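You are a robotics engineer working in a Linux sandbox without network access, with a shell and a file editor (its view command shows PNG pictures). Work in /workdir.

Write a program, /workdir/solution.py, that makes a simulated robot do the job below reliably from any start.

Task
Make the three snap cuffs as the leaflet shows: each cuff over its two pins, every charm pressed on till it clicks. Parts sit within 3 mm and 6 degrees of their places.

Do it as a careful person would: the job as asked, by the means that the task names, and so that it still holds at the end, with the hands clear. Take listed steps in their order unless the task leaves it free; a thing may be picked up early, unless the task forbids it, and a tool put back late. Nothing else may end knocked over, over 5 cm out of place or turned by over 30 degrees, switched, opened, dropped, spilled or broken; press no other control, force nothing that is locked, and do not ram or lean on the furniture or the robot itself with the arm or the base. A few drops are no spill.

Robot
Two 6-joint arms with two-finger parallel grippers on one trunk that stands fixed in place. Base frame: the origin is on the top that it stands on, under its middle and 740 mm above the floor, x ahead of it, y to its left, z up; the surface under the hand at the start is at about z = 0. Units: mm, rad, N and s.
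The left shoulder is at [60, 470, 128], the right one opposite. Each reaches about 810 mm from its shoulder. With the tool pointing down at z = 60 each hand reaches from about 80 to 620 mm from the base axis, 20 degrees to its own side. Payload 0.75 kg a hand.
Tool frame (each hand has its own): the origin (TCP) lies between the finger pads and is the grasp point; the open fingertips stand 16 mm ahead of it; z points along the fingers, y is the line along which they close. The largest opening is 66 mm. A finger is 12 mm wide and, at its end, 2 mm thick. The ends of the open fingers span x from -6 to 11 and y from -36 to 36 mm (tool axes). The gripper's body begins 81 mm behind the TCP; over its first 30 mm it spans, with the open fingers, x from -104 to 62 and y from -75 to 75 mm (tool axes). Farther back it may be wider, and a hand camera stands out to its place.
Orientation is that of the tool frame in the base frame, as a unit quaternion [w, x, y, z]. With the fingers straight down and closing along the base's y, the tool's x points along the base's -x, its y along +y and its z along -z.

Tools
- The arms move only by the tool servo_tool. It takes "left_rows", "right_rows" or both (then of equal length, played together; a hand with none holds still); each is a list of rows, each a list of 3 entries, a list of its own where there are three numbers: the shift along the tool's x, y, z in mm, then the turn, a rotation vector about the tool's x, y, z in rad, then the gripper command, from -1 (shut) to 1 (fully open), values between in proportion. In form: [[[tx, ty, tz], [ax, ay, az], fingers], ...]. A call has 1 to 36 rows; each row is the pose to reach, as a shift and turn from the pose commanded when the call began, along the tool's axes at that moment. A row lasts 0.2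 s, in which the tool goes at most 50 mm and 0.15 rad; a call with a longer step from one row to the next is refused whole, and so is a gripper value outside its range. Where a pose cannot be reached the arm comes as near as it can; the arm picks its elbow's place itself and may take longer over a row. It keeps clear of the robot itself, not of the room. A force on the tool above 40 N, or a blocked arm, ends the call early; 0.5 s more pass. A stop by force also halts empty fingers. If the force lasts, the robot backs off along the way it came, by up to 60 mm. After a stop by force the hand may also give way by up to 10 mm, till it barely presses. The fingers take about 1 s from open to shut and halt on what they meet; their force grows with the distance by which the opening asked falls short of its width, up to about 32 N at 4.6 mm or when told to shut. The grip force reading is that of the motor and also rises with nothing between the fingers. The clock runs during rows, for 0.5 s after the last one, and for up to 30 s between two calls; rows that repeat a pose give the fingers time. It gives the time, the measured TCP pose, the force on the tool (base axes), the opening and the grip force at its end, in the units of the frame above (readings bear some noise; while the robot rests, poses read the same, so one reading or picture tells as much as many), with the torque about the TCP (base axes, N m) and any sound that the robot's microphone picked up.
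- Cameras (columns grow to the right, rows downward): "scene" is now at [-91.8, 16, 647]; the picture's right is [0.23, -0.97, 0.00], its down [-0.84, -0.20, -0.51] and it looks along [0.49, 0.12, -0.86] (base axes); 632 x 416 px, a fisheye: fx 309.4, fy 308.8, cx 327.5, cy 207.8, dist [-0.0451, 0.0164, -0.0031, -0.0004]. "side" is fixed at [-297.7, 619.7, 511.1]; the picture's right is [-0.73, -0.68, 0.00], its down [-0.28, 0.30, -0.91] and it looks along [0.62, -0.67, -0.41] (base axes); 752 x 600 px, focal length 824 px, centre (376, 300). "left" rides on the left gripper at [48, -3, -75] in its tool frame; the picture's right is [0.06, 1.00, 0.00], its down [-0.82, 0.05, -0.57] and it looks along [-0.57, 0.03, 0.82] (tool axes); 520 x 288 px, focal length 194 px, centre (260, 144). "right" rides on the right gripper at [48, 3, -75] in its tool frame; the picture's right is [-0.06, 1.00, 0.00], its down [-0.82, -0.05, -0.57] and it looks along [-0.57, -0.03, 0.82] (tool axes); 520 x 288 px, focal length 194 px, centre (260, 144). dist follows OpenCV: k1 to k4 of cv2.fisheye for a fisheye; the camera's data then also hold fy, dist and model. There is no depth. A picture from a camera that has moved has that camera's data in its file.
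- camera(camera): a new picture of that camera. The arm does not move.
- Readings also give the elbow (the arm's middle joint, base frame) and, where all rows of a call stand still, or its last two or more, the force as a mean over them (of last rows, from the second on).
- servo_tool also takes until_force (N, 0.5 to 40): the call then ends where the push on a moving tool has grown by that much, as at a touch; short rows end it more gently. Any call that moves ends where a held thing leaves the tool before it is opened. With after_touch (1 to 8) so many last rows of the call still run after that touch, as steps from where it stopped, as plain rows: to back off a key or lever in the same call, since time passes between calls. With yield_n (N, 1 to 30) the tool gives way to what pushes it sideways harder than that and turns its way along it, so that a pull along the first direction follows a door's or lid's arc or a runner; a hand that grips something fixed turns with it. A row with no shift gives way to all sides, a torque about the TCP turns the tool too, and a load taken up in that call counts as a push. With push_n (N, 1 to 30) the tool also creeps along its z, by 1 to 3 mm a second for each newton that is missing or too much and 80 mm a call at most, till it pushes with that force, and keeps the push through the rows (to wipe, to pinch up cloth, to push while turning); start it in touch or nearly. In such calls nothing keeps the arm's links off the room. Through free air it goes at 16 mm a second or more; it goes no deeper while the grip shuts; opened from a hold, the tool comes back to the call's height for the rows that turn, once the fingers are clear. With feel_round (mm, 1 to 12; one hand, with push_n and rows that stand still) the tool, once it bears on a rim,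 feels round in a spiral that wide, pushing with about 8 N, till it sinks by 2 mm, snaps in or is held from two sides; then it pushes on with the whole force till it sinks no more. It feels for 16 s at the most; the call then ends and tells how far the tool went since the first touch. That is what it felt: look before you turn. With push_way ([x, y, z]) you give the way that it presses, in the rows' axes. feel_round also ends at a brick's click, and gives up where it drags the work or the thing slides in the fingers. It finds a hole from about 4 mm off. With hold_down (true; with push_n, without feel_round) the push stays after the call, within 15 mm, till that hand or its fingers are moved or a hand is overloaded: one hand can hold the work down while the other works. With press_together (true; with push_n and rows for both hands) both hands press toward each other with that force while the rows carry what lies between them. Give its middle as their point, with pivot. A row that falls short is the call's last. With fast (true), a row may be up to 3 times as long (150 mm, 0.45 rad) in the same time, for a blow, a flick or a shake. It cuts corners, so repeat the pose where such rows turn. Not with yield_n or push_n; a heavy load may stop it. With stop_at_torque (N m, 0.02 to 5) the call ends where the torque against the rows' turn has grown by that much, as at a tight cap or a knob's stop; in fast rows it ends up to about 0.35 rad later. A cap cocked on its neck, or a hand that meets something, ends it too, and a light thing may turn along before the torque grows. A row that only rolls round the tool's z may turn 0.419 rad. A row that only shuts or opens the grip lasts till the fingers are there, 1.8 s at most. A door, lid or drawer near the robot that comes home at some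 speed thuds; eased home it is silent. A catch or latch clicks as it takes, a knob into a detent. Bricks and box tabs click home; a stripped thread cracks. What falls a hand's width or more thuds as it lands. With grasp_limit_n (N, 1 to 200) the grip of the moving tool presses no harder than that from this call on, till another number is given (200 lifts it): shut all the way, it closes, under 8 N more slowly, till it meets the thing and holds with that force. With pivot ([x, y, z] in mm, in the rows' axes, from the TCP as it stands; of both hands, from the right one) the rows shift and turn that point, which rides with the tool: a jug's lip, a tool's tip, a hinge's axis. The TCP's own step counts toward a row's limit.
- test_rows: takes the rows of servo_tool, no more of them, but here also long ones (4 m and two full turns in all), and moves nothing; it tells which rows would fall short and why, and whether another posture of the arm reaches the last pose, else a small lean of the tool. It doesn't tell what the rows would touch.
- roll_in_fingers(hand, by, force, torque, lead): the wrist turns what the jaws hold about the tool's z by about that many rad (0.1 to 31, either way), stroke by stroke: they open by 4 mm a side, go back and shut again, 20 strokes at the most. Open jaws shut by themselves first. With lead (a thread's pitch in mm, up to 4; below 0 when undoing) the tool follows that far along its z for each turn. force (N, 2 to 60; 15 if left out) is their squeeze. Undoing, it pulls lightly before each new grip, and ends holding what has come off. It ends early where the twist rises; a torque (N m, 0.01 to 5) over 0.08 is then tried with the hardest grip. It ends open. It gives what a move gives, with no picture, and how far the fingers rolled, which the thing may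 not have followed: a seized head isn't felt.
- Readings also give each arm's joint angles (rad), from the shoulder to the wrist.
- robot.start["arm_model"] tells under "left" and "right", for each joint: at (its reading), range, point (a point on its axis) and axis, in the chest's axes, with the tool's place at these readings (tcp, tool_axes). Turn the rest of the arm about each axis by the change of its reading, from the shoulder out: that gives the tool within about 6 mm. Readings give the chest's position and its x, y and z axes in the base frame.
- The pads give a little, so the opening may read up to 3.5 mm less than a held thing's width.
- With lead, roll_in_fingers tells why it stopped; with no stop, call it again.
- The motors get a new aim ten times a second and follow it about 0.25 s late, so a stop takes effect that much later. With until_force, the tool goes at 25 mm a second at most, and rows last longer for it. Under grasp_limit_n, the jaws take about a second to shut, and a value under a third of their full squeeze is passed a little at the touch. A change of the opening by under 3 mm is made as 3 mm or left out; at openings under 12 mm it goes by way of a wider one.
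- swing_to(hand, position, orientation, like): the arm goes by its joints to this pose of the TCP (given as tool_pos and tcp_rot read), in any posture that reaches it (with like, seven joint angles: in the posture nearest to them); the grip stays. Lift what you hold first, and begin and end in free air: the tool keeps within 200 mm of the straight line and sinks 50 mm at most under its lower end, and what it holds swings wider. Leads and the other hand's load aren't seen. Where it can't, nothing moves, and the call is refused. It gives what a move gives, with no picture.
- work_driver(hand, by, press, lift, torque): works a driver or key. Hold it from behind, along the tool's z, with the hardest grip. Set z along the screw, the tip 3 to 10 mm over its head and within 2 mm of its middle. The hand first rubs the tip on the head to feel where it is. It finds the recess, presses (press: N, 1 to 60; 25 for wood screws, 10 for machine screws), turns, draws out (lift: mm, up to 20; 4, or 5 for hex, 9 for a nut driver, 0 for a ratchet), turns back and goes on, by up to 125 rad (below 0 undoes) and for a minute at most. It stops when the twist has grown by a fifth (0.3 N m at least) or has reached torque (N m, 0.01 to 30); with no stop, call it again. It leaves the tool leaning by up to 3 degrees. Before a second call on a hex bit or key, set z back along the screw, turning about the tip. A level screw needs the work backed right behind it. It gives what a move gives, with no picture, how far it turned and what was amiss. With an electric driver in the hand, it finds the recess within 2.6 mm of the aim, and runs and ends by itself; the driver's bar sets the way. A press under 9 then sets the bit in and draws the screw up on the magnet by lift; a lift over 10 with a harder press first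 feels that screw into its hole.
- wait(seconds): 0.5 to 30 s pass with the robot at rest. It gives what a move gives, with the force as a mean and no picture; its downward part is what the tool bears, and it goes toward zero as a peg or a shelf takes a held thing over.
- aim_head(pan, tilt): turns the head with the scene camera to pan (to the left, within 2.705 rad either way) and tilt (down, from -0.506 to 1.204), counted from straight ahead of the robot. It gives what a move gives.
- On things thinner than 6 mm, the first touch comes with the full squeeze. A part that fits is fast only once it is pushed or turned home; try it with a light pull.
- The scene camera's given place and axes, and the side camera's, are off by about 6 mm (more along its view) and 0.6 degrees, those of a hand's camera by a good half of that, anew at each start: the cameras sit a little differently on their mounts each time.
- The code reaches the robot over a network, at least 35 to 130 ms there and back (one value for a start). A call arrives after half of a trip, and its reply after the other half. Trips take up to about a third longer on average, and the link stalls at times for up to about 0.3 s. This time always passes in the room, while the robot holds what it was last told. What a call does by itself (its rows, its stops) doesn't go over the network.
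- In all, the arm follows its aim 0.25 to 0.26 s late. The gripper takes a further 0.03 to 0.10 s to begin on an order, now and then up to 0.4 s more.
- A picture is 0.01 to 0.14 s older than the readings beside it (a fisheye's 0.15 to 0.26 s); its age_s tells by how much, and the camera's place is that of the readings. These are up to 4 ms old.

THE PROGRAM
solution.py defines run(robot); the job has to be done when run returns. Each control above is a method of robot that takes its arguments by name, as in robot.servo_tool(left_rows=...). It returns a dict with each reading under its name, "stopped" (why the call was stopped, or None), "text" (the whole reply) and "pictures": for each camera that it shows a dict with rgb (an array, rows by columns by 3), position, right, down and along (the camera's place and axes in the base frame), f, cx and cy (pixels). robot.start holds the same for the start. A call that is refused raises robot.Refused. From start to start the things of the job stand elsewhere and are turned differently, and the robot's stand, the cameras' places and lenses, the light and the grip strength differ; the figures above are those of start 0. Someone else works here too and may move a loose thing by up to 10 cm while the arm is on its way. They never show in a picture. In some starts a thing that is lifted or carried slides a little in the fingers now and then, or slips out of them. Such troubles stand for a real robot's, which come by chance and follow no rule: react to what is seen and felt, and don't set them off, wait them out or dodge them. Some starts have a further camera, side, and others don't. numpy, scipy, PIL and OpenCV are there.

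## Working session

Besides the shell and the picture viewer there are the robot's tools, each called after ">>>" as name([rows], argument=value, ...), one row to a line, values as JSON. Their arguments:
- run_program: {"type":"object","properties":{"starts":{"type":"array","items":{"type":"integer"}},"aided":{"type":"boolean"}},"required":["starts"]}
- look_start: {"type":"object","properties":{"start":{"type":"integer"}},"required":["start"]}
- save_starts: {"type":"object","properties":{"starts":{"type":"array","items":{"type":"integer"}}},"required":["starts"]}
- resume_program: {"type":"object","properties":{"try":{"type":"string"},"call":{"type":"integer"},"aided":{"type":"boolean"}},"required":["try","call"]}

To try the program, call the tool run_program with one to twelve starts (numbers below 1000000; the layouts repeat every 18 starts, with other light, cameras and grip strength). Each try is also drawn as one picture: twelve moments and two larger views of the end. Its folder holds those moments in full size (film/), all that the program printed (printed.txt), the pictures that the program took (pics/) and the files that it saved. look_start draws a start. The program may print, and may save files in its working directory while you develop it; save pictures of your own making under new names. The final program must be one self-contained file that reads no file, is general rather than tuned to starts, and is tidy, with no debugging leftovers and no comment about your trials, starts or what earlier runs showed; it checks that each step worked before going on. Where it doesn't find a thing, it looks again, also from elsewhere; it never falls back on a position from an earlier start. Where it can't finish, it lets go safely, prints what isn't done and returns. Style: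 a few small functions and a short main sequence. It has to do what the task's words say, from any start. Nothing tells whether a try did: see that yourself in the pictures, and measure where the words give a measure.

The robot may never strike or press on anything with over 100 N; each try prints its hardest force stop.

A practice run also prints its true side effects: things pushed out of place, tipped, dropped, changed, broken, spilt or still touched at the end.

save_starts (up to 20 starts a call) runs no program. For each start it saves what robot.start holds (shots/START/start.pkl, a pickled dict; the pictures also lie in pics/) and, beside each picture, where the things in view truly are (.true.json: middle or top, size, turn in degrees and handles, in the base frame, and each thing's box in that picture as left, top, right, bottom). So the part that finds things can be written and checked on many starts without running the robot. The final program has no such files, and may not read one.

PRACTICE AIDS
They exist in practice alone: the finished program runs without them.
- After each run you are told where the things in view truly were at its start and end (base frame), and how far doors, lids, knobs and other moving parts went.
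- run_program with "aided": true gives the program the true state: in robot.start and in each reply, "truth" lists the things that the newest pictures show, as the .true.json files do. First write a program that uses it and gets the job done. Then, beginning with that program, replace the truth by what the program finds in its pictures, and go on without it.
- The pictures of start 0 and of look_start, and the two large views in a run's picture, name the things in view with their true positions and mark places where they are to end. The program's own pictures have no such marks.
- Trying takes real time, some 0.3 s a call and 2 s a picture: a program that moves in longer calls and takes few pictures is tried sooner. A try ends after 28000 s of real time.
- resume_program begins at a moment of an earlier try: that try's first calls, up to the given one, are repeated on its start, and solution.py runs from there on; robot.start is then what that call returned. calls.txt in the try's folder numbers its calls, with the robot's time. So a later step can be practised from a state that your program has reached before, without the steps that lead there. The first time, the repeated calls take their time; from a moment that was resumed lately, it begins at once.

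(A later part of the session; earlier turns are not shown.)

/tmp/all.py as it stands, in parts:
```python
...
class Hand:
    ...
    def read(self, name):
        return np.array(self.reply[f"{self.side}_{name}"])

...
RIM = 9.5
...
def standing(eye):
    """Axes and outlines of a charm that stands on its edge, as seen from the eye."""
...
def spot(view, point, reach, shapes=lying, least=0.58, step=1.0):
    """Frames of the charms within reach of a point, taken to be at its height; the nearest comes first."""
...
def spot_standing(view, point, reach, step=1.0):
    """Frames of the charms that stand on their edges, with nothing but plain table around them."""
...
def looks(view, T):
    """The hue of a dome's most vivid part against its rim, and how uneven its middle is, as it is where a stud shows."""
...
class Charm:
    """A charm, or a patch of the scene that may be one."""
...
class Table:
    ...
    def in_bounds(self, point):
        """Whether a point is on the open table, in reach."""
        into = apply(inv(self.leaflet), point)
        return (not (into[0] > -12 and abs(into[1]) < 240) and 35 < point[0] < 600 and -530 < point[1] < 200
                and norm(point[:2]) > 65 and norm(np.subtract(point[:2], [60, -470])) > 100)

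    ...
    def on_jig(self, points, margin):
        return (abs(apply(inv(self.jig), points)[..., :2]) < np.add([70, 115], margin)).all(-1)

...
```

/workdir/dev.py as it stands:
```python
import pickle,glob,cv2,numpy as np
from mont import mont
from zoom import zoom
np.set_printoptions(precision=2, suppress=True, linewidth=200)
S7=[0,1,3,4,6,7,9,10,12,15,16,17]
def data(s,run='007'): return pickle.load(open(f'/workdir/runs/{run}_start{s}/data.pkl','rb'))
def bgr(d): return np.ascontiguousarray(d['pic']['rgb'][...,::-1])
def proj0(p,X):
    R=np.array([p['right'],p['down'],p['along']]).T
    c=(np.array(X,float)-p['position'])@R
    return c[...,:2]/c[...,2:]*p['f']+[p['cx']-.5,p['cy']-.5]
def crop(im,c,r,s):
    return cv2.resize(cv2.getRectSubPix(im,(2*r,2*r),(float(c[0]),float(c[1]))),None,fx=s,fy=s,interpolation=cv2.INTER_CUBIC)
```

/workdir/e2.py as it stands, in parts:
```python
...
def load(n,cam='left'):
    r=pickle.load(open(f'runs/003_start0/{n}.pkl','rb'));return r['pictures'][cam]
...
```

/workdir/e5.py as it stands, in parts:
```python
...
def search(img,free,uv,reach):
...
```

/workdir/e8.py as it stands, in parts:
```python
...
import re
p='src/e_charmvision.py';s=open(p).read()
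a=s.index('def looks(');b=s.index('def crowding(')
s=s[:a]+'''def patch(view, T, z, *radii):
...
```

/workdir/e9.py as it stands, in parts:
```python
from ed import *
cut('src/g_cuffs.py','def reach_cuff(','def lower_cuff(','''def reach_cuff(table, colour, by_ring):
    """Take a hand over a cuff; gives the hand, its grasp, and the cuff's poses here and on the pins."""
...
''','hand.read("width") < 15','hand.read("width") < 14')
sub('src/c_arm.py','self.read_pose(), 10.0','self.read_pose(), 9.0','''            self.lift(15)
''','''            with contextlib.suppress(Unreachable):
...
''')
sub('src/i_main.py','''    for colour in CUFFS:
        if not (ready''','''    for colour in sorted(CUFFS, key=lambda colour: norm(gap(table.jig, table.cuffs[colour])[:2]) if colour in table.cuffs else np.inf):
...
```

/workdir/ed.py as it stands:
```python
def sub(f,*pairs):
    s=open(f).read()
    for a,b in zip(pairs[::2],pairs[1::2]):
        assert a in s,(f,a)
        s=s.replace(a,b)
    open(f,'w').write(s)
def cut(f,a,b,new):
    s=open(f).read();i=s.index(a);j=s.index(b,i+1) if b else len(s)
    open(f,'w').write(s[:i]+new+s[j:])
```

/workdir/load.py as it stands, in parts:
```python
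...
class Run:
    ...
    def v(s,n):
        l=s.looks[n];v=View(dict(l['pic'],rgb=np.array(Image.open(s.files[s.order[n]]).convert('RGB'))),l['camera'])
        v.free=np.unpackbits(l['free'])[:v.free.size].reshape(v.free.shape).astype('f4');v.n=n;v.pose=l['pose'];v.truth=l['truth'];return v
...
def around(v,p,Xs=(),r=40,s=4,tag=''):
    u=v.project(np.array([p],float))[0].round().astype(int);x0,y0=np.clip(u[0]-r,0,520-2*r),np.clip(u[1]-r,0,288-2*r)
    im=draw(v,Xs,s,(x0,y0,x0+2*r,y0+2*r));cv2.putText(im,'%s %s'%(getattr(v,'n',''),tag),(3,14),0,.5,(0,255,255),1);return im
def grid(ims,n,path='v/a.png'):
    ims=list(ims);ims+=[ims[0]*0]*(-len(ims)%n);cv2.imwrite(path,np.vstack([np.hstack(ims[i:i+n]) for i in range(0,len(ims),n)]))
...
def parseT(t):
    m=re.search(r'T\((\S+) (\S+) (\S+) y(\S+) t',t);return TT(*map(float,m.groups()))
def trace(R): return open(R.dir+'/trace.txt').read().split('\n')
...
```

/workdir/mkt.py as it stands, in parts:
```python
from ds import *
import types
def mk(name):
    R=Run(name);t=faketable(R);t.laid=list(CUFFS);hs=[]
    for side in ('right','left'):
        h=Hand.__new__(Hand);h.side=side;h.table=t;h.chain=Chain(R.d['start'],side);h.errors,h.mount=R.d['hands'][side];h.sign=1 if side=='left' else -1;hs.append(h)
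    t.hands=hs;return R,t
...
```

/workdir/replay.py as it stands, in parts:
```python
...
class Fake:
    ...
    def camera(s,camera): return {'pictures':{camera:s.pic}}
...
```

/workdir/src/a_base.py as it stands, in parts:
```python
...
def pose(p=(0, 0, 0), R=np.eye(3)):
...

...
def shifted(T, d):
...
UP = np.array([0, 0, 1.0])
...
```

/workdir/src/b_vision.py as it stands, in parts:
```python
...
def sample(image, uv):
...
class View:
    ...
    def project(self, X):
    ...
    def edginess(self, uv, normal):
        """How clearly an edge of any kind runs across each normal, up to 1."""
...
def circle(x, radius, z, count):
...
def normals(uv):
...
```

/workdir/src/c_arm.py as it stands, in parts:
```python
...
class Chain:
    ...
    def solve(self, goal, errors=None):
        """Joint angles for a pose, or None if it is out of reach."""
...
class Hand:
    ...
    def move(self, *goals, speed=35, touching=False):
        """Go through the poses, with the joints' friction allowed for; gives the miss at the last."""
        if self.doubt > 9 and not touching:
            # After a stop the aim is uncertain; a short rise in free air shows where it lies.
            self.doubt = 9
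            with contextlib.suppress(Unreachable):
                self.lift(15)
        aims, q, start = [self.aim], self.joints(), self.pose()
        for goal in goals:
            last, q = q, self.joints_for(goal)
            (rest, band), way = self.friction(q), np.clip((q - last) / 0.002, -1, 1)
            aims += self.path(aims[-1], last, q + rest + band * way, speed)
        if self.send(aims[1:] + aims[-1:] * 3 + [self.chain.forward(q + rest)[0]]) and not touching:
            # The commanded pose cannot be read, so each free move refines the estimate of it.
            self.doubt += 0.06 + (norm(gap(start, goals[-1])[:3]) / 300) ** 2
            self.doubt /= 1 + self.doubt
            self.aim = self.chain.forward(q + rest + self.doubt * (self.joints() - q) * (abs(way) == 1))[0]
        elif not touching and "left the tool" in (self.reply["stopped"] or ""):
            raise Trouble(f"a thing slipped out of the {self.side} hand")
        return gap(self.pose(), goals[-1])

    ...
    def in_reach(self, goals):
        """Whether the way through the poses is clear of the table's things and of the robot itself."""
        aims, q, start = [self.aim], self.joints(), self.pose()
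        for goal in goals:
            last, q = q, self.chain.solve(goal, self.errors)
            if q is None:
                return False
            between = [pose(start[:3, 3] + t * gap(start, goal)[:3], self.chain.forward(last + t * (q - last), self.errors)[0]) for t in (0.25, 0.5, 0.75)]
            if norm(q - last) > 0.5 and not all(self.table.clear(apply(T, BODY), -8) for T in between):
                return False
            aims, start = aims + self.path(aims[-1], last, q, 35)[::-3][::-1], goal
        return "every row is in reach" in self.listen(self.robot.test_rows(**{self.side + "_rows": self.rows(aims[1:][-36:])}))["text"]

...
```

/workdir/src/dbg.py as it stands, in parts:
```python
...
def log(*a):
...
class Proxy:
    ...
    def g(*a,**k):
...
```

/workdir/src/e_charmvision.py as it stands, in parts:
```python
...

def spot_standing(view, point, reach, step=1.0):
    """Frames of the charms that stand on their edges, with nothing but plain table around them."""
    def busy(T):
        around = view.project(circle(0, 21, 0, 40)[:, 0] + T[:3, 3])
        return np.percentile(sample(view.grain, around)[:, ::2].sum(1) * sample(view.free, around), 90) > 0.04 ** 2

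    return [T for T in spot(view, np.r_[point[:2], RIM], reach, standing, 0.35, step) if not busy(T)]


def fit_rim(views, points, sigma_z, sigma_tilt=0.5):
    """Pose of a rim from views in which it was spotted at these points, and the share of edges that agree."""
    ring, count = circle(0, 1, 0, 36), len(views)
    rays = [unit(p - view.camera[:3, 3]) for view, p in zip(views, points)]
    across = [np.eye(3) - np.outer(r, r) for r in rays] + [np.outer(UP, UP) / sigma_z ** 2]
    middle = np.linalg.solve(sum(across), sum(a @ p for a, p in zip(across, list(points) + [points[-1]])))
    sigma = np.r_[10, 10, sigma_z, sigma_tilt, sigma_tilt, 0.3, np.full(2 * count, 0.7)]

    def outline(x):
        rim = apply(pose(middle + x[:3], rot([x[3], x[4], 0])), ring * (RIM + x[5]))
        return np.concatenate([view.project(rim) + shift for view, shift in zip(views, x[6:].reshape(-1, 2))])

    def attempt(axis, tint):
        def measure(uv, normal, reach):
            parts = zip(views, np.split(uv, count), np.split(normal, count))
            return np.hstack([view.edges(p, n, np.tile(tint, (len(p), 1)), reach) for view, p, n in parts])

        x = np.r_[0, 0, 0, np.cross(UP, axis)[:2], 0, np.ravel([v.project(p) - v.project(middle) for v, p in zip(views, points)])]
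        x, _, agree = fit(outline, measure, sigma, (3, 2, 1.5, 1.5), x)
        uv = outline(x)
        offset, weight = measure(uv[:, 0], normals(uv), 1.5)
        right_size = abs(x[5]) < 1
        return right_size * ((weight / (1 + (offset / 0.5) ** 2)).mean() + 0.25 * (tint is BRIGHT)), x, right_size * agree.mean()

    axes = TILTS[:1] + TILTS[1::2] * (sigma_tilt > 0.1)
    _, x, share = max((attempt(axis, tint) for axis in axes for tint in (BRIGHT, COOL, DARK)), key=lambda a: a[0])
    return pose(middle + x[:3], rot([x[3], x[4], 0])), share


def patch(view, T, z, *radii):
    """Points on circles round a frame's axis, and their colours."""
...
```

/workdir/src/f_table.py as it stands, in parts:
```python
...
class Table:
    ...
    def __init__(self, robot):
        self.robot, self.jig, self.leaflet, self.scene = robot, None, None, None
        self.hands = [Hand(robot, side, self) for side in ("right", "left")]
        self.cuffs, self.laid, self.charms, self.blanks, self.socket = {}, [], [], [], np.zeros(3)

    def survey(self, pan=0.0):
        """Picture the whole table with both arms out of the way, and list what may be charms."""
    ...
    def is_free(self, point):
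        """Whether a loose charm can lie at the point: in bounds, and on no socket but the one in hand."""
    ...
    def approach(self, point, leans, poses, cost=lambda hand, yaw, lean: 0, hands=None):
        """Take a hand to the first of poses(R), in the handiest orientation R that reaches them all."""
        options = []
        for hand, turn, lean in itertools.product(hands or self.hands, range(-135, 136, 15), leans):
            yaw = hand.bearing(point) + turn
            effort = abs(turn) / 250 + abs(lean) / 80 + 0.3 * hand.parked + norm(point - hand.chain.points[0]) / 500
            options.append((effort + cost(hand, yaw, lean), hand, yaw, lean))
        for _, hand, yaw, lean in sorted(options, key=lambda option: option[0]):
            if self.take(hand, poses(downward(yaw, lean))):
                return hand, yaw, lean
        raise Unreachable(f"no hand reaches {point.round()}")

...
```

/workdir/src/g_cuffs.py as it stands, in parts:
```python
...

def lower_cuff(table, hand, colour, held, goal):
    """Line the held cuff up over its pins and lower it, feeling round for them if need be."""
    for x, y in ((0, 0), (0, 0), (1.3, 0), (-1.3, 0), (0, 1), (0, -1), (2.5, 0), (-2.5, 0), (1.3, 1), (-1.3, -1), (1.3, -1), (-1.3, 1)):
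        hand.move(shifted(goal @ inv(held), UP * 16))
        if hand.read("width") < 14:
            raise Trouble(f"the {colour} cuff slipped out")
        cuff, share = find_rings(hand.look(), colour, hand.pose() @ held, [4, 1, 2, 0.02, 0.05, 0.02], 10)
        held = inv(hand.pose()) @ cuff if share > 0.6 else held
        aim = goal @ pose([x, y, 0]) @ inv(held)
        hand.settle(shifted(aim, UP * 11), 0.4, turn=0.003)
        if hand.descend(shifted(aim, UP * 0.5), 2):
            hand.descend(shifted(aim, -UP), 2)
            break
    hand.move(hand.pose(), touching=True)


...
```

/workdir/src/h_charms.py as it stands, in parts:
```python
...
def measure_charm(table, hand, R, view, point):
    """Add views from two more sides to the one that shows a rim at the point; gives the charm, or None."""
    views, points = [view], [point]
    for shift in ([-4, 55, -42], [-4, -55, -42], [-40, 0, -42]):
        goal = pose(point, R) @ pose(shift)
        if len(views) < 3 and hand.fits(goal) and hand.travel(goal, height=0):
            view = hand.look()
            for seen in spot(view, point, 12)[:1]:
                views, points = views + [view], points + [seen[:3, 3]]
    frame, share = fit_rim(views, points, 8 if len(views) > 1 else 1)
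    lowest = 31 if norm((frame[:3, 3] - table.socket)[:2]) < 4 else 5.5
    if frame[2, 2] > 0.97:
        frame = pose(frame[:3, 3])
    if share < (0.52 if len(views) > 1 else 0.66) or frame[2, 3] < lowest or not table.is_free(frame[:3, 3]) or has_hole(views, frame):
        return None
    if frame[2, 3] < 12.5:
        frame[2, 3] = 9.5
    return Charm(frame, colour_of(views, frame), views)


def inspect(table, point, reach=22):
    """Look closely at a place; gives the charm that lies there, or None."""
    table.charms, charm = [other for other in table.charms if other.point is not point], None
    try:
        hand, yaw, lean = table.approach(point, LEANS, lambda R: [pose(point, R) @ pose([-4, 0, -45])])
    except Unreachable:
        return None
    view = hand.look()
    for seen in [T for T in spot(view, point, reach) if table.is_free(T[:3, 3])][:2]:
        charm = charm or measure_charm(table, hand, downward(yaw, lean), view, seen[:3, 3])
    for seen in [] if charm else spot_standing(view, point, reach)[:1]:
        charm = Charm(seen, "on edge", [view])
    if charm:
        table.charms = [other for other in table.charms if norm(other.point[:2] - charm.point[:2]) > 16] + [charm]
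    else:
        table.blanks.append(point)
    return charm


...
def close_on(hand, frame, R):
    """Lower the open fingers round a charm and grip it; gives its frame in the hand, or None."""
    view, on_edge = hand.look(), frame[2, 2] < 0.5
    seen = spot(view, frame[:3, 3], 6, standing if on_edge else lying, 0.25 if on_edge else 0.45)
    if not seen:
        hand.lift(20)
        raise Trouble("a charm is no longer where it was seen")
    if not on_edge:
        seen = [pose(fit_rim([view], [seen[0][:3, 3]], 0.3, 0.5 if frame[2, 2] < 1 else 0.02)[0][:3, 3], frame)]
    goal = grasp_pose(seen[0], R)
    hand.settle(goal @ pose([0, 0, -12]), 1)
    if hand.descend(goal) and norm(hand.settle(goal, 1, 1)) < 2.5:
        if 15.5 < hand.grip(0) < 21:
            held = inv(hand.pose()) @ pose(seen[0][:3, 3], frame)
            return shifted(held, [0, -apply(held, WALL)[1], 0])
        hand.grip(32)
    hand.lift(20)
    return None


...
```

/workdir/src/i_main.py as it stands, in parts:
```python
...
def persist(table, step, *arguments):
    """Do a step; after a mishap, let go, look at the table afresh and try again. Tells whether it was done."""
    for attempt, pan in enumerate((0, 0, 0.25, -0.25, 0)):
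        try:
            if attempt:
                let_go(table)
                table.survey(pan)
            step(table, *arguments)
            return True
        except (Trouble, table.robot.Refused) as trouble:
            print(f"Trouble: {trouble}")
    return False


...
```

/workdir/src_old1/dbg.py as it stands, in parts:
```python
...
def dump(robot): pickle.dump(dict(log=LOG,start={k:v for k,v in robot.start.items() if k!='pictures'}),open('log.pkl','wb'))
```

```bash
cd /workdir; cat > t.py <<'E'
from load import *
R=Run('034_start81')
ns=[n for n in R.looks if 584<n<616];print(ns)
ims=[around(R.v(n),[154,175,8],r=50,s=3) for n in ns[:10]]
grid(ims,3)
# z history of all charms in all aided runs of 030/034
for f in sorted(glob.glob('runs/03[04]_*/log.pkl')):
    d=pickle.load(open(f,'rb'));seen=set()
    for l in d['looks']:
        for x in l['truth']:
            if 'snap charm' in x['name'] and x['centre'][2]<6 and x['tilt']<45 and (x['name'],round(x['centre'][0]/10)) not in seen:
                seen.add((x['name'],round(x['centre'][0]/10)));print(f[5:16],l['n'],x['name'],x['centre'],x['tilt'])
E
python t.py
```

```text
[585, 588, 591, 595, 606, 615]
030_start40 576 purple snap charm [312.0, -304.0, 4.0] 0
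030_start45 543 white snap charm [188.0, -214.0, 4.0] 0
030_start45 796 red snap charm [202.0, -149.0, 4.0] 0
030_start49 303 green snap charm [194.0, -92.0, 4.0] 0
034_start72 426 white snap charm [155.0, -164.0, 4.0] 0
034_start72 471 red snap charm [163.0, 123.0, 4.0] 0
034_start81 299 red snap charm [148.0, 180.0, 4.0] 0
```

View /workdir/v/a.png

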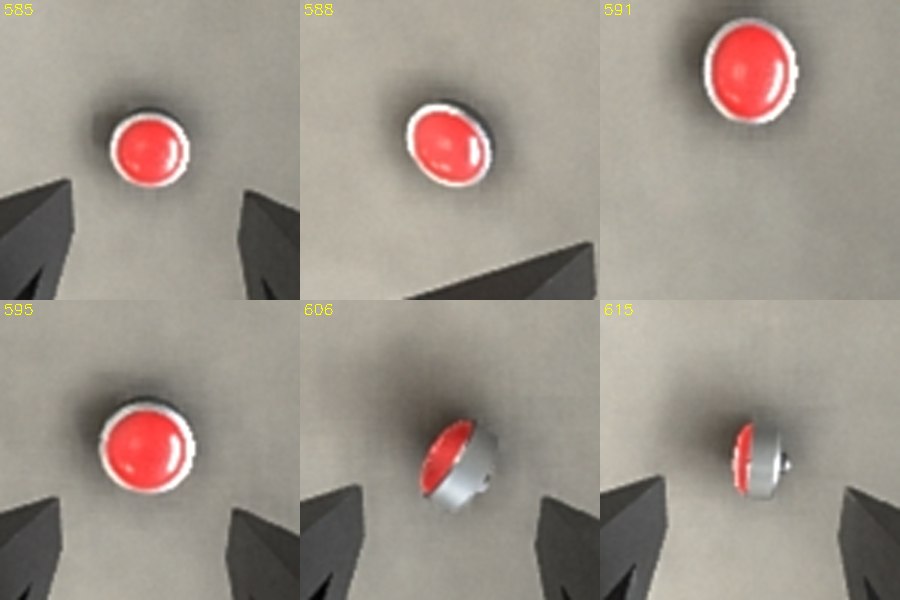

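```bash
cd /workdir; cat > t.py <<'E'
from load import *
rows=[]
for f in sorted(glob.glob('runs/02[6-9]_*/log.pkl')+glob.glob('runs/03[04]_*/log.pkl')):
    R=Run(f.split('/')[1]);L=trace(R)
    if not R.looks or not R.d['looks'][-1]['truth']: continue
    S={s['n']:s for s in R.d['sends']}
    for i,l in enumerate(L):
        w=l.split()
        if len(w)>3 and w[2]=='stage' and w[3]=='->':
            n=int(w[0]);p=parseT(l)[:3,3]
            mv=[x for x in L[i-6:i] if ' move ' in x and 'miss' in x]
            d=[x for x in mv if parseT(x)[2,3]<8]
            if len(d)<2: continue
            m=int(d[-2].split()[0]);s=S[m];miss=float(re.search(r'miss \[(.*?)\]',d[-2]).group(1).split()[2])
            res=None
            for k in sorted(R.looks):
                if k>n:
                    c=[x for x in R.looks[k]['truth'] if 'snap charm' in x['name'] and norm(np.array(x['centre'][:2])-p[:2])<17]
                    if c: res=c[0];break
            if res: rows.append((f[5:16],n,s['side'][0],round(parseT(d[-2])[2,3],1),miss,s['r'][s['side']+'_force'][2],res['centre'][2],res['tilt']))
print(len(rows))
a=np.array([r[3:] for r in rows],float)
for name,m in (('sunk',a[:,3]<5.5),('flat',(a[:,3]>5.5)&(a[:,4]<8)),('tilt',(a[:,3]>5.5)&(a[:,4]>=8)&(a[:,4]<45)),('other',a[:,4]>=45)):
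    print(name,m.sum(),'miss',np.percentile(a[m,1],[0,25,50,75,100]) if m.any() else '','F',np.percentile(a[m,2],[0,25,50,75,100]) if m.any() else '')
for r in rows:
    if r[6]<5.5: print(r)
E
python t.py
```

```text
132
sunk 3 miss [-2.4  -1.8  -1.2  -0.55  0.1 ] F [-2.3  -2.1  -1.9   0.45  2.8 ]
flat 103 miss [-3.6  -1.9  -1.6  -1.15 -0.1 ] F [-3.1  -0.15  2.3   3.85  9.8 ]
tilt 6 miss [-1.8  -1.58 -1.35 -0.38  0.  ] F [-1.7   0.45  1.2   6.15  9.4 ]
other 20 miss [-3.6  -1.68 -1.35 -1.2  -0.5 ] F [-2.3   0.6   2.1   3.58  9.2 ]
('027_start31', 1480, 'r', np.float64(4.2), 0.1, -2.3, 4.0, 0)
('027_start31', 1731, 'l', np.float64(3.4), -2.4, 2.8, 4.0, 0)
('034_start72', 423, 'r', np.float64(3.9), -1.2, -1.9, 4.0, 0)
```

```bash
cd /workdir; cat > t.py <<'E'
from load import *
zs={'sunk':[],'norm':[],'tilt':[]}
for f in sorted(glob.glob('runs/02[6-9]_*/trace.txt')+glob.glob('runs/03[04]_*/trace.txt')):
    L=open(f).read().split('\n')
    for i,l in enumerate(L):
        m=re.search(r'inspect -> Charm\((.*?) T\((\S+) (\S+) 9.5 .* n(\d)\) TRUE \w+ \[(\S+), (\S+), (\S+)\] t(\d+)',l)
        if m and 'rim ->' in L[i-1] and np.hypot(float(m[2])-float(m[5]),float(m[3])-float(m[6]))<22:
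            z=parseT(L[i-1])[2,3];k='sunk' if float(m[7])<5.5 else 'norm' if int(m[8])<8 or int(m[8])>170 else 'tilt'
            zs[k].append((z,int(m[4])))
            if k=='sunk':
                s=''
                for x in L[i+1:i+45]:
                    if re.search('grip -> 0|STOP|!!|insert ->|press ->|inspect ->',x): s+=' | '+' '.join(x.split()[2:])[:(48 if 'STOP' not in x else 8)]
                    if re.search('!!|insert ->|inspect ->',x): break
                print(f[5:16],l.split()[0],z,'n'+m[4],s)
for k,v in zs.items():
    v=np.array(v)
    for n in (1,2,3):
        if (v[:,1]==n).any(): print(k,n,(v[:,1]==n).sum(),np.percentile(v[v[:,1]==n,0],[0,1,5,25,50,75,95,99,100]))
E
python t.py
```

```text
027_start20 644 7.6 n3  | grip -> 0 17.40 | press -> False 29.0:-1 28.9:-1 28.7:5 28.0:5 27. | insert -> False
027_start23 391 6.6 n2  | grip -> 0 17.20 | press -> False 29.6:1 29.6:3 29.3:5 29.2:9 29.1: | insert -> False
027_start24 721 7.0 n3  | grip -> 0 11.60 | grip -> 0 17.70 | press -> False 30.6:-1 30.8:-3 30.8:2 30.7:2 30. | insert -> False
027_start31 1489 6.6 n3  | >> STOP  | grip -> 0 17.30 | press -> False 28.7:-1 28.7:-1 28.0:5 27.9:4 27. | insert -> False
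030_start40 591 7.9 n3  | grip -> 0 17.40 | press -> True 28.8:0 28.8:4 28.8:4 28.8:3 28.7:8 | insert -> True
030_start45 549 6.3 n3  | grip -> 0 18.00 | press -> False 31.6:-3 31.1:3 30.7:1 28.8:-1 28. | insert -> False
030_start45 802 6.5 n3  | grip -> 0 17.60 | press -> False 31.0:-1 30.6:-1 29.2:2 28.7:3 27. | insert -> False
030_start49 632 6.0 n3  | grip -> 0 17.30 | press -> True 30.8:-0 30.8:2 30.3:6 30.2:9 30.1: | insert -> True
034_start72 432 7.0 n2  | grip -> 0 17.20 | press -> True 29.7:0 30.3:-2 30.3:3 29.8:0 29.6: | insert -> True
034_start72 486 6.9 n3  | grip -> 0 17.80 | press -> True 30.0:1 30.1:-1 29.9:5 29.7:8 29.7: | insert -> True
034_start81 591 6.6 n3  | grip -> 0 12.70 | close_on !! Trouble('a charm is no longer where 
sunk 2 2 [6.6  6.6  6.62 6.7  6.8  6.9  6.98 7.   7.  ]
sunk 3 9 [6.   6.02 6.12 6.5  6.6  7.   7.78 7.88 7.9 ]
norm 2 165 [ 7.9   7.96  8.4   9.3   9.9  10.5  11.2  12.04 12.4 ]
norm 3 406 [ 7.3   8.01  8.5   9.1   9.6  10.1  10.9  11.5  12.1 ]
tilt 2 2 [ 8.9   8.92  8.98  9.32  9.75 10.18 10.51 10.58 10.6 ]
tilt 3 19 [ 8.9   8.95  9.17  9.35  9.7   9.95 10.34 10.63 10.7 ]
```

```bash
cd /workdir; python - <<'E'
from ed import *
sub('src/h_charms.py',"        frame[2, 3] = 9.5\n","        frame[2, 3] = RIM if frame[2, 3] > 8 else RIM - 3\n","else 5.5\n","else 5\n")
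E
cat > t.py <<'E'
from load import *
R=Run('034_start81');P=np.array([156.5,175,9.5])
ims=[]
for n in R.looks:
    if n<600: continue
    l=R.looks[n]
    if norm(l['camera'][:3,3]-P)>300: continue
    v=R.v(n);uv=v.project(P[None])
    if not (10<uv[0,0]<510 and 10<uv[0,1]<245): continue
    s=spot(v,P,10,standing,0.1);
    grid_=np.stack(np.meshgrid(np.arange(-10,10.1),np.arange(-10,10.1),[0]),-1)[:,:,0]+P
    axes,outl=zip(*standing(v.camera[:3,3]-P));sc=np.array([v.edginess(v.project(grid_[...,None,:]+o[:,0]),normals(v.project(o+P))).mean(-1) for o in outl])
    i=np.unravel_index(sc.argmax(),sc.shape)
    T=s[0] if s else pose(P);ar=v.project(circle(0,21,0,40)[:,0]+T[:3,3]);b=np.percentile(sample(v.grain,ar)[:,::2].sum(1)*sample(v.free,ar),90)**.5
    print(n,'dist %.0f'%norm(l['camera'][:3,3]-P),'max %.2f blurred %.2f'%(sc.max(),cv2.GaussianBlur(sc.max(0),(0,0),.6).max()),i[0],grid_[i[1:]],axes[i[0]],'busy %.3f'%b,len(spot_standing(v,P,22)))
    ims.append(around(v,P,[outl[i[0]]+grid_[i[1:]]],r=30,s=5))
grid(ims[:8],4)
E
python t.py | head -20; grep "oor\|out of reach" runs/034_start76/trace.txt | cut -c1-130 | head -3; grep -n -B3 -A1 -m1 "out of reach" runs/034_start76/trace.txt | cut -c1-150
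```

```text
606 dist 124 max 0.35 blurred 0.28 14 [153.5 175.    9.5] [-0.96 -0.25  0.12] busy 0.025 0
615 dist 146 max 0.34 blurred 0.29 17 [154.5 173.    9.5] [-0.96 -0.26  0.12] busy 0.029 0
629 dist 273 max 0.00 blurred 0.00 0 [146.5 165.    9.5] [-0.86 -0.5   0.12] busy 0.000 0
632 dist 277 max 0.00 blurred 0.00 0 [146.5 165.    9.5] [-0.83 -0.54  0.12] busy 0.000 0
671 dist 269 max 0.00 blurred 0.00 0 [146.5 165.    9.5] [-0.88 -0.47  0.12] busy 0.000 0
717 dist 298 max 0.00 blurred 0.00 0 [146.5 165.    9.5] [-0.82 -0.56  0.12] busy 0.000 0
759 dist 212 max 0.34 blurred 0.27 3 [161.5 176.    9.5] [0.97 0.23 0.12] busy 0.040 0
802 dist 205 max 0.41 blurred 0.31 17 [154.5 173.    9.5] [-0.97 -0.21  0.12] busy 0.042 0
849 dist 229 max 0.22 blurred 0.19 17 [148.5 173.    9.5] [-0.95 -0.3   0.12] busy 0.056 0
876 dist 278 max 0.39 blurred 0.29 0 [155.5 175.    9.5] [-0.98 -0.16  0.12] busy 0.081 0
909 dist 258 max 0.13 blurred 0.13 13 [151.5 165.    9.5] [ 0.95 -0.3   0.12] busy 0.030 0
947 dist 263 max 0.00 blurred 0.00 0 [146.5 165.    9.5] [-0.8  -0.59  0.12] busy 0.000 0
1060 dist 213 max 0.21 blurred 0.19 3 [160.5 176.    9.5] [0.99 0.12 0.12] busy 0.033 0
1147 dist 233 max 0.26 blurred 0.21 17 [154.5 173.    9.5] [-0.95 -0.3   0.12] busy 0.051 0
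1237 dist 240 max 0.00 blurred 0.00 0 [146.5 165.    9.5] [-0.85 -0.51  0.12] busy 0.000 0
1292 dist 298 max 0.00 blurred 0.00 0 [146.5 165.    9.5] [-0.82 -0.56  0.12] busy 0.000 0
1355 dist 210 max 0.33 blurred 0.26 3 [160.5 179.    9.5] [0.95 0.29 0.12] busy 0.048 0
1407 dist 219 max 0.20 blurred 0.18 1 [149.5 177.    9.5] [0.98 0.15 0.12] busy 0.038 0
1446 dist 233 max 0.40 blurred 0.31 17 [154.5 173.    9.5] [-0.94 -0.32  0.12] busy 0.046 0
1456 dist 274 max 0.46 blurred 0.37 0 [155.5 180.    9.5] [-0.98 -0.17  0.12] busy 0.091 0
 591   850           >> right hand out of reach, approached as far as the arm can: row 24 (row 24: the arm would meet the robot's 
 592   851           >> right hand out of reach, approached as far as the arm can: row 2 (row 2: the arm would meet the robot's bo
 595   855       >> right hand out of reach, approached as far as the arm can: row 1 (row 1: the arm would meet the robot's body; 
484- 589   843       close_on -> T(1.7 0.0 -4.1 y-151.8 t39)
485- 589   843       quarter_turn R T(1.7 0.0 -4.1 y-151.8 t39) arr 9.50
486- 590   845         set_down R T(1.7 0.0 -4.1 y-151.8 t39) [ 252.5 -319.1    9.5] arr 28
487: 591   850           >> right hand out of reach, approached as far as the arm can: row 24 (row 24: the arm would meet the robot's body; short by
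488- 591   850           move T(253.1 -318.9 16.2 y-157.4 t46) miss [ 2.8  2.4  2.  26.   2.6 22.6] F [ 3.1  9.  -6.5]
```

View /workdir/v/a.png

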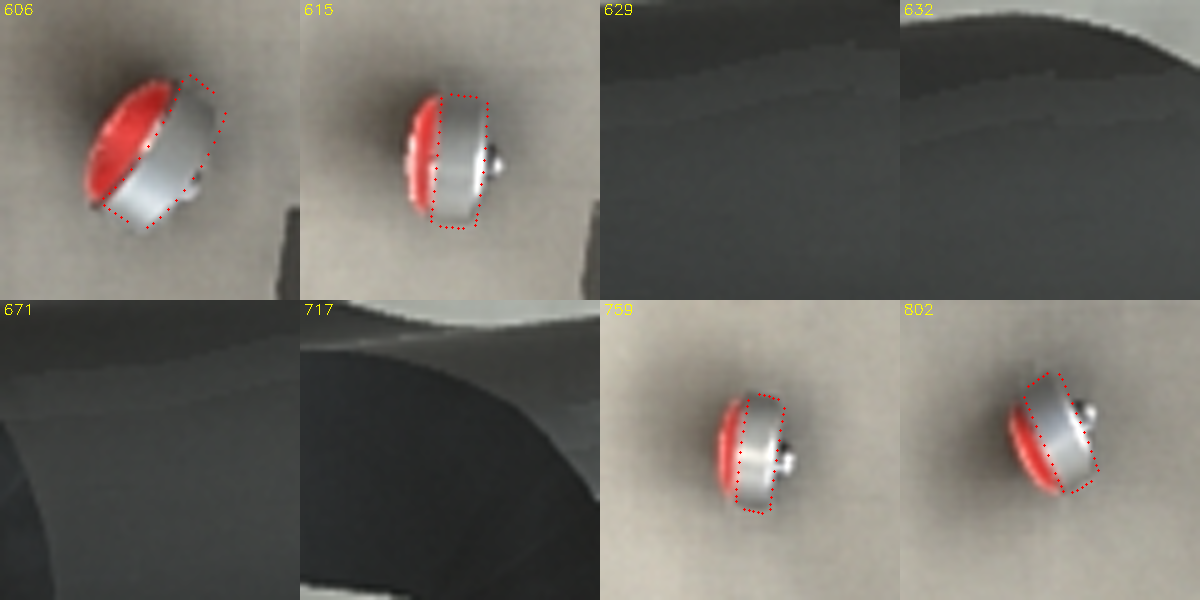

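```bash
cd /workdir; cat > t.py <<'E'
from mkt import *
from multiprocessing import Pool
def sc_spot(view,point,reach,step=1.5):
    steps=np.arange(-reach,reach+.1,step);g=np.stack(np.meshgrid(steps,steps,[0]),-1)[:,:,0]+point
    axes,outl=zip(*standing(view.camera[:3,3]-point))
    s=np.array([view.edginess(view.project(g[...,None,:]+o[:,0]),normals(view.project(o+point))).mean(-1) for o in outl])
    b=cv2.GaussianBlur(s.max(0),(0,0),.6/step);pk=(b==cv2.dilate(b,np.ones((int(21/step),)*2)))&(b>.15)
    return list(zip(g[pk],b[pk]))
def work(name):
    R,t=mk(name);out=[];ns=[n for n in R.looks if n>130];rng=np.random.default_rng(0)
    edge=[n for n in ns if any('snap charm' in x['name'] and 50<x['tilt']<130 for x in R.looks[n]['truth'])]
    for n in list(rng.choice(ns,8,replace=False))+edge[:10]:
        v=R.v(n);C=[x for x in v.truth if 'snap charm' in x['name']]
        for x in range(60,600,40):
            for y in range(-490,200,40):
                p=np.array([x,y,RIM])
                if not t.in_bounds(p) or norm(p-v.camera[:3,3])>280 or sample(v.free,v.project(p+circle(0,30,0,8)[:,0])).min()<.5: continue
                for q,s in sc_spot(v,p,22):
                    ar=v.project(circle(0,21,0,40)[:,0]+q);b=np.percentile(sample(v.grain,ar)[:,::2].sum(1)*sample(v.free,ar),90)**.5
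                    if b>.07: continue
                    c=min(C,key=lambda c:norm(np.array(c['centre'][:2])-q[:2])) if C else None
                    k='none' if c is None or norm(np.array(c['centre'][:2])-q[:2])>25 else 'edge' if 50<c['tilt']<130 else 'lying'
                    out.append((name,n,k,s,b,norm(q-v.camera[:3,3]),q))
    return out
names=[f.split('/')[1] for f in sorted(glob.glob('runs/03[04]_*/log.pkl'))]
with Pool(6) as p: out=sum(p.map(work,names),[])
pickle.dump(out,open('edge.pkl','wb'))
for k in ('edge','lying','none'):
    for lo,hi in ((0,.04),(.04,.055),(.055,.07)):
        a=np.array([o[3] for o in out if o[2]==k and lo<=o[4]<hi])
        print(k,lo,hi,len(a),np.histogram(a,[.15,.2,.25,.3,.35,.45,1])[0])
E
nproc; time python t.py
```

```text
2
edge 0 0.04 0 [0 0 0 0 0 0]
edge 0.04 0.055 1 [0 0 1 0 0 0]
edge 0.055 0.07 0 [0 0 0 0 0 0]
lying 0 0.04 39 [ 0  0  4  6  9 20]
lying 0.04 0.055 18 [0 2 4 0 5 7]
lying 0.055 0.07 11 [3 2 0 0 0 6]
none 0 0.04 31 [ 6  9 13  3  0  0]
none 0.04 0.055 17 [3 8 2 3 1 0]
none 0.055 0.07 21 [5 5 3 4 4 0]
real	0m46.173s
user	1m24.657s
sys	0m0.757s
```

```bash
cd /workdir; cat > t.py <<'E'
from load import *
out=pickle.load(open('edge.pkl','rb'))
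o=sorted([x for x in out if x[2]=='none' and x[4]<.045 and x[3]>.22],key=lambda x:-x[3])[:24];Rs={}
ims=[]
for x in o:
    R=Rs.setdefault(x[0],None) or Run(x[0]);Rs[x[0]]=R
    ims.append(around(R.v(x[1]),x[6],[circle(0,21,0,20)[:,0]+x[6]],r=30,s=3,tag='%.2f %d'%(x[3],x[5])))
grid(ims,8)
E
python t.py
```

```text
(no output)
```

View /workdir/v/a.png

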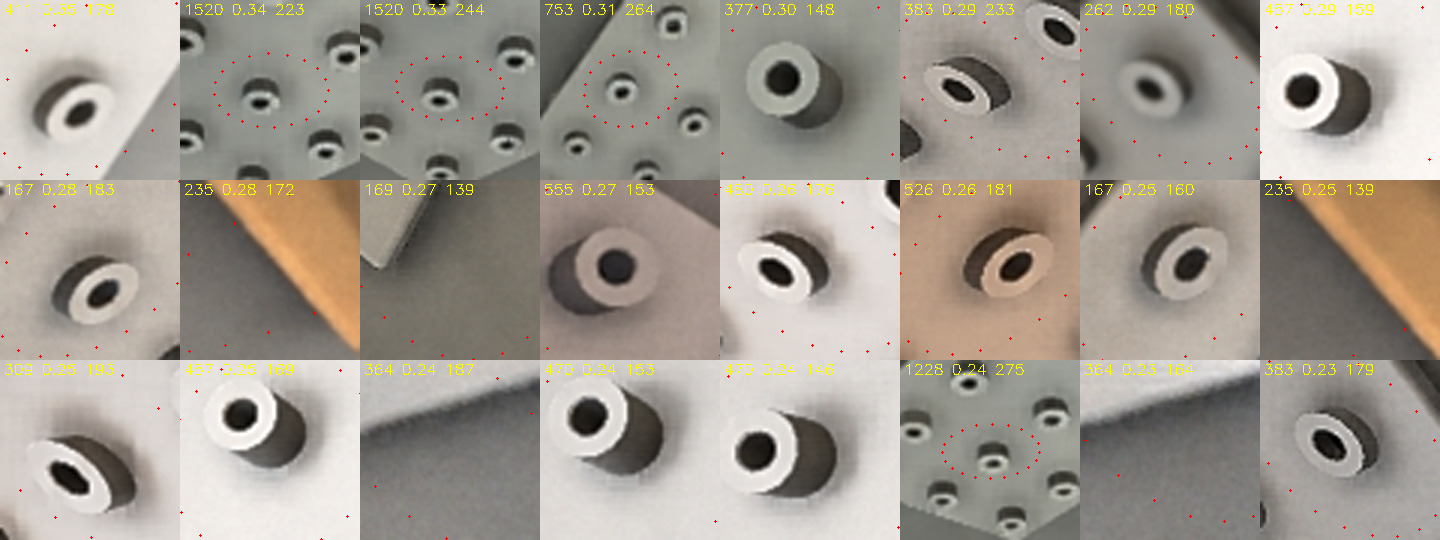

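```bash
cd /workdir; python - <<'E'
from ed import *
cut('src/e_charmvision.py',"def spot_standing","def fit_rim",'''def spot_standing(view, point, reach, step=1.0):
    """Frames of the charms that stand on their edges on plain table; a faint outline counts if a coloured dome shows."""
    def busy(T):
        around = view.project(circle(0, 21, 0, 40)[:, 0] + T[:3, 3])
        return np.percentile(sample(view.grain, around)[:, ::2].sum(1) * sample(view.free, around), 90) > 0.04 ** 2

    def coloured(T):
        around, within = (patch(view, pose(T[:3, 3]), 0, *radii)[1] for radii in ((19, 21), (2, 4, 6, 8)))
        around, within = ((colours - np.median(around, 0)).std(1) for colours in (around, within))
        return np.percentile(around, 90) < 0.07 and np.percentile(within, 90) > 0.15

    clear, faint = (spot(view, np.r_[point[:2], RIM], reach, standing, least, step) for least in (0.35, 0.18))
    return [T for T in clear if not busy(T)] or [T for T in faint if coloured(T)]


''')
sub('src/h_charms.py',"0.25 if on_edge else 0.45","0.18 if on_edge else 0.45")
sub('src/c_arm.py',"""        for goal in goals:
            last, q = q, self.chain.solve(goal, self.errors)""","""        for goal in goals + [shifted(goals[-1], -8 * UP)]:
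            last, q = q, self.chain.solve(goal, self.errors)""",
"is clear of the table's things and of the robot itself.","is clear of the table's things and, with room to spare, of the robot itself.")
sub('src/f_table.py',"""self.socket = {}, [], [], [], np.zeros(3)
""","""self.socket = {}, [], [], [], np.zeros(3)
        self.variety, self.dice = 0, np.random.default_rng(0)
""","options.append((effort + cost(hand, yaw, lean), hand, yaw, lean))","options.append((effort + cost(hand, yaw, lean) + self.variety * self.dice.random(), hand, yaw, lean))")
sub('src/i_main.py',"""look at the table afresh and try again. Tells whether it was done.\"\"\"
    for attempt, pan in enumerate((0, 0, 0.25, -0.25, 0)):
        try:
""","""look at the table afresh and try again, less and less in the same way.\"\"\"
    for attempt, pan in enumerate((0, 0, 0.25, -0.25, 0)):
        table.variety = 0.5 * max(attempt - 1, 0)
        try:
""")
E
./tr.sh 034_start73 0 90 "park" 130 | head -32; cat > t.py <<'E'
from mkt import *
from multiprocessing import Pool
def work(name):
    R,t=mk(name);out=[];ns=[n for n in R.looks if n>130];rng=np.random.default_rng(0)
    edge=[n for n in ns if any('snap charm' in x['name'] and 50<x['tilt']<130 for x in R.looks[n]['truth'])]
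    if name=='034_start81': edge=[606,615,759,802,849,876,1060,1147,1355,1407,1446,1456]
    for n in list(rng.choice(ns,6,replace=False))+edge[:12]:
        v=R.v(n);C=[x for x in v.truth if 'snap charm' in x['name']]
        for x in range(60,600,40):
            for y in range(-490,200,40):
                p=np.array([x,y,RIM])
                if not t.in_bounds(p) or norm(p-v.camera[:3,3])>280 or sample(v.free,v.project(p+circle(0,30,0,8)[:,0])).min()<.5: continue
                for T in spot_standing(v,p,22,1.5):
                    q=T[:3,3];c=min(C,key=lambda c:norm(np.array(c['centre'][:2])-q[:2])) if C else None
                    k='none' if c is None or norm(np.array(c['centre'][:2])-q[:2])>25 else 'edge' if 50<c['tilt']<130 else 'lying'
                    if t.is_free(q): out.append((name,n,k,q.round()))
    return out
names=[f.split('/')[1] for f in sorted(glob.glob('runs/03[04]_*/log.pkl'))]
with Pool(2) as p: out=sum(p.map(work,names),[])
print(sum(o[2]=='lying' for o in out))
for o in out:
    if o[2]!='lying': print(o)
R=Run('034_start81');print([len(spot_standing(R.v(n),np.array([156.5,175,9.5]),22)) for n in [606,615,759,802,849,876,1060,1147,1355,1407,1446,1456]])
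E
python t.py
```

```text
7 survey -> v7 T(298.0 -30.0 0.0 y-1.5 t0) (92,6,0.0) (104,196,0.1) (142,-194,0.0) (142,186,0.2) (148,-250,0.0) (158,24,0.0) (182,
7 calibrate R T(298.0 -30.0 0.0 y-1.5 t0)
10 grip -> 66 66.00
12 grip -> 24 23.50
14 grip -> 66 66.00
15 learn -> [22.5 3.1 -6.1 -2.9 -0.9 -1.7]
18 learn -> [-3.1 3.6 7.3 -1.5 0.1 0.3]
20 move T(285.1 -139.7 75.0 y-91.5 t0) miss [-2.5 -1. -3.3 -0.3 0.3 -0. ]
21 learn -> [-1.1 -2.2 0.5 0.6 -0.1 0. ]
24 learn -> [ 0.6 0.5 0.3 -0.3 0.2 0.3]
27 learn -> [0.2 0.2 0.7 0. 0.1 0.1]
30 learn -> [ 0.1 2.1 0.5 -0.3 0.3 -0. ]
33 learn -> [-0.1 0.2 -0.1 -0.3 -0.3 -0.1]
35 move T(300.0 -470.0 260.0 y180.0 t0) miss [ 2.4 0.3 5.9 -1. -1. -0.1]
35 calibrate L T(298.0 -30.0 0.0 y-1.5 t0)
37 move T(295.9 80.1 140.0 y88.5 t10) miss [-0.1 4.6 -2.9 -0.2 0.2 0.1]
38 grip -> 66 66.00
40 grip -> 24 23.50
42 grip -> 66 66.00
49 learn -> [ 1.3 25.9 0.5 -1. 5. 4.1]
52 learn -> [-0.9 7.7 -1.6 -0.2 3.2 -1.3]
52 calibrate !! Trouble('the left hand could not be calibrated on the jig')
52 let_go 
54 move T(300.0 470.0 260.0 y180.0 t0) miss [ 3.5 -0.4 6.6 1.2 -1. -0.3]
57 survey -> v57 T(298.0 -30.0 0.0 y-1.5 t0) (92,6,0.0) (104,196,0.1) (142,-194,0.0) (142,186,0.2) (148,-250,0.0) (158,24,0.0) (18
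57 calibrate L T(298.0 -30.0 0.0 y-1.5 t0)
60 grip -> 66 66.00
62 grip -> 24 23.50
64 grip -> 66 66.00
65 learn -> [-0.6 0.3 0.6 -0. -0.3 0.1]
68 learn -> [-1.3 0.2 0.2 -0.4 0.1 -0.1]
71 learn -> [-0.2 -0.7 0.2 0.1 0.1 0. ]
39
('030_start40', np.int64(457), 'none', array([ 178., -216.,   10.]))
('030_start43', np.int64(384), 'none', array([252.,  28.,  10.]))
('030_start58', np.int64(241), 'none', array([276., -12.,  10.]))
('030_start58', np.int64(241), 'none', array([278., -50.,  10.]))
('030_start58', np.int64(241), 'none', array([278., -11.,  10.]))
('030_start58', np.int64(342), 'none', array([264.,  26.,  10.]))
('030_start58', np.int64(251), 'none', array([278., -11.,  10.]))
('034_start73', np.int64(140), 'none', array([238., 189.,  10.]))
('034_start73', np.int64(554), 'none', array([250.,   8.,  10.]))
('034_start74', np.int64(350), 'none', array([260., -51.,  10.]))
('034_start77', np.int64(141), 'none', array([198., 154.,  10.]))
('034_start78', np.int64(335), 'none', array([277., -28.,  10.]))
('034_start78', np.int64(335), 'none', array([276., -23.,  10.]))
('034_start81', 802, 'edge', array([151., 172.,  10.]))
('034_start81', 849, 'edge', array([148., 172.,  10.]))
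('034_start81', 1147, 'edge', array([154., 174.,  10.]))
('034_start81', 1407, 'edge', array([150., 177.,  10.]))
('034_start81', 1446, 'edge', array([154., 172.,  10.]))
[1, 1, 0, 1, 1, 1, 1, 1, 0, 1, 1, 1]
```

```bash
cd /workdir; python - <<'E'
from ed import *
cut('src/e_charmvision.py',"    def coloured(T)","    clear, faint",'''    def coloured(T):
        around, within = (np.percentile(patch(view, pose(T[:3, 3]), 0, *radii)[1].std(1), 90) for radii in ((19, 21), (2, 4, 6, 8)))
        return within > around + 0.12

''')
sub('src/h_charms.py',"""    for seen in [] if charm else spot_standing(view, point, reach)[:1]:
        charm = Charm(seen, "on edge", [view])
""","""    for seen in [] if charm or table.on_jig(point, 0) else spot_standing(view, point, reach)[:1]:
        charm = Charm(seen, "on edge", [view])
""")
sub('src/g_cuffs.py',"def lower_cuff(table, hand,","def lower_cuff(hand,","lower_cuff(table, hand,","lower_cuff(hand,")
E
python t.py
```

```text
75
('030_start40', np.int64(457), 'none', array([ 178., -216.,   10.]))
('030_start41', np.int64(583), 'none', array([ 278., -122.,   10.]))
('030_start45', np.int64(398), 'none', array([364.,  48.,  10.]))
('030_start45', np.int64(434), 'none', array([ 240., -110.,   10.]))
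('030_start47', np.int64(252), 'none', array([332., -26.,  10.]))
('030_start49', np.int64(613), 'none', array([386.,  -6.,  10.]))
('030_start52', np.int64(463), 'none', array([332., -97.,  10.]))
('034_start81', 802, 'edge', array([151., 172.,  10.]))
('034_start81', 849, 'edge', array([148., 172.,  10.]))
('034_start81', 1147, 'edge', array([154., 174.,  10.]))
('034_start81', 1407, 'edge', array([145., 172.,  10.]))
('034_start81', 1407, 'edge', array([150., 177.,  10.]))
('034_start81', 1446, 'edge', array([154., 172.,  10.]))
[1, 1, 0, 1, 1, 1, 1, 1, 0, 1, 1, 1]
```

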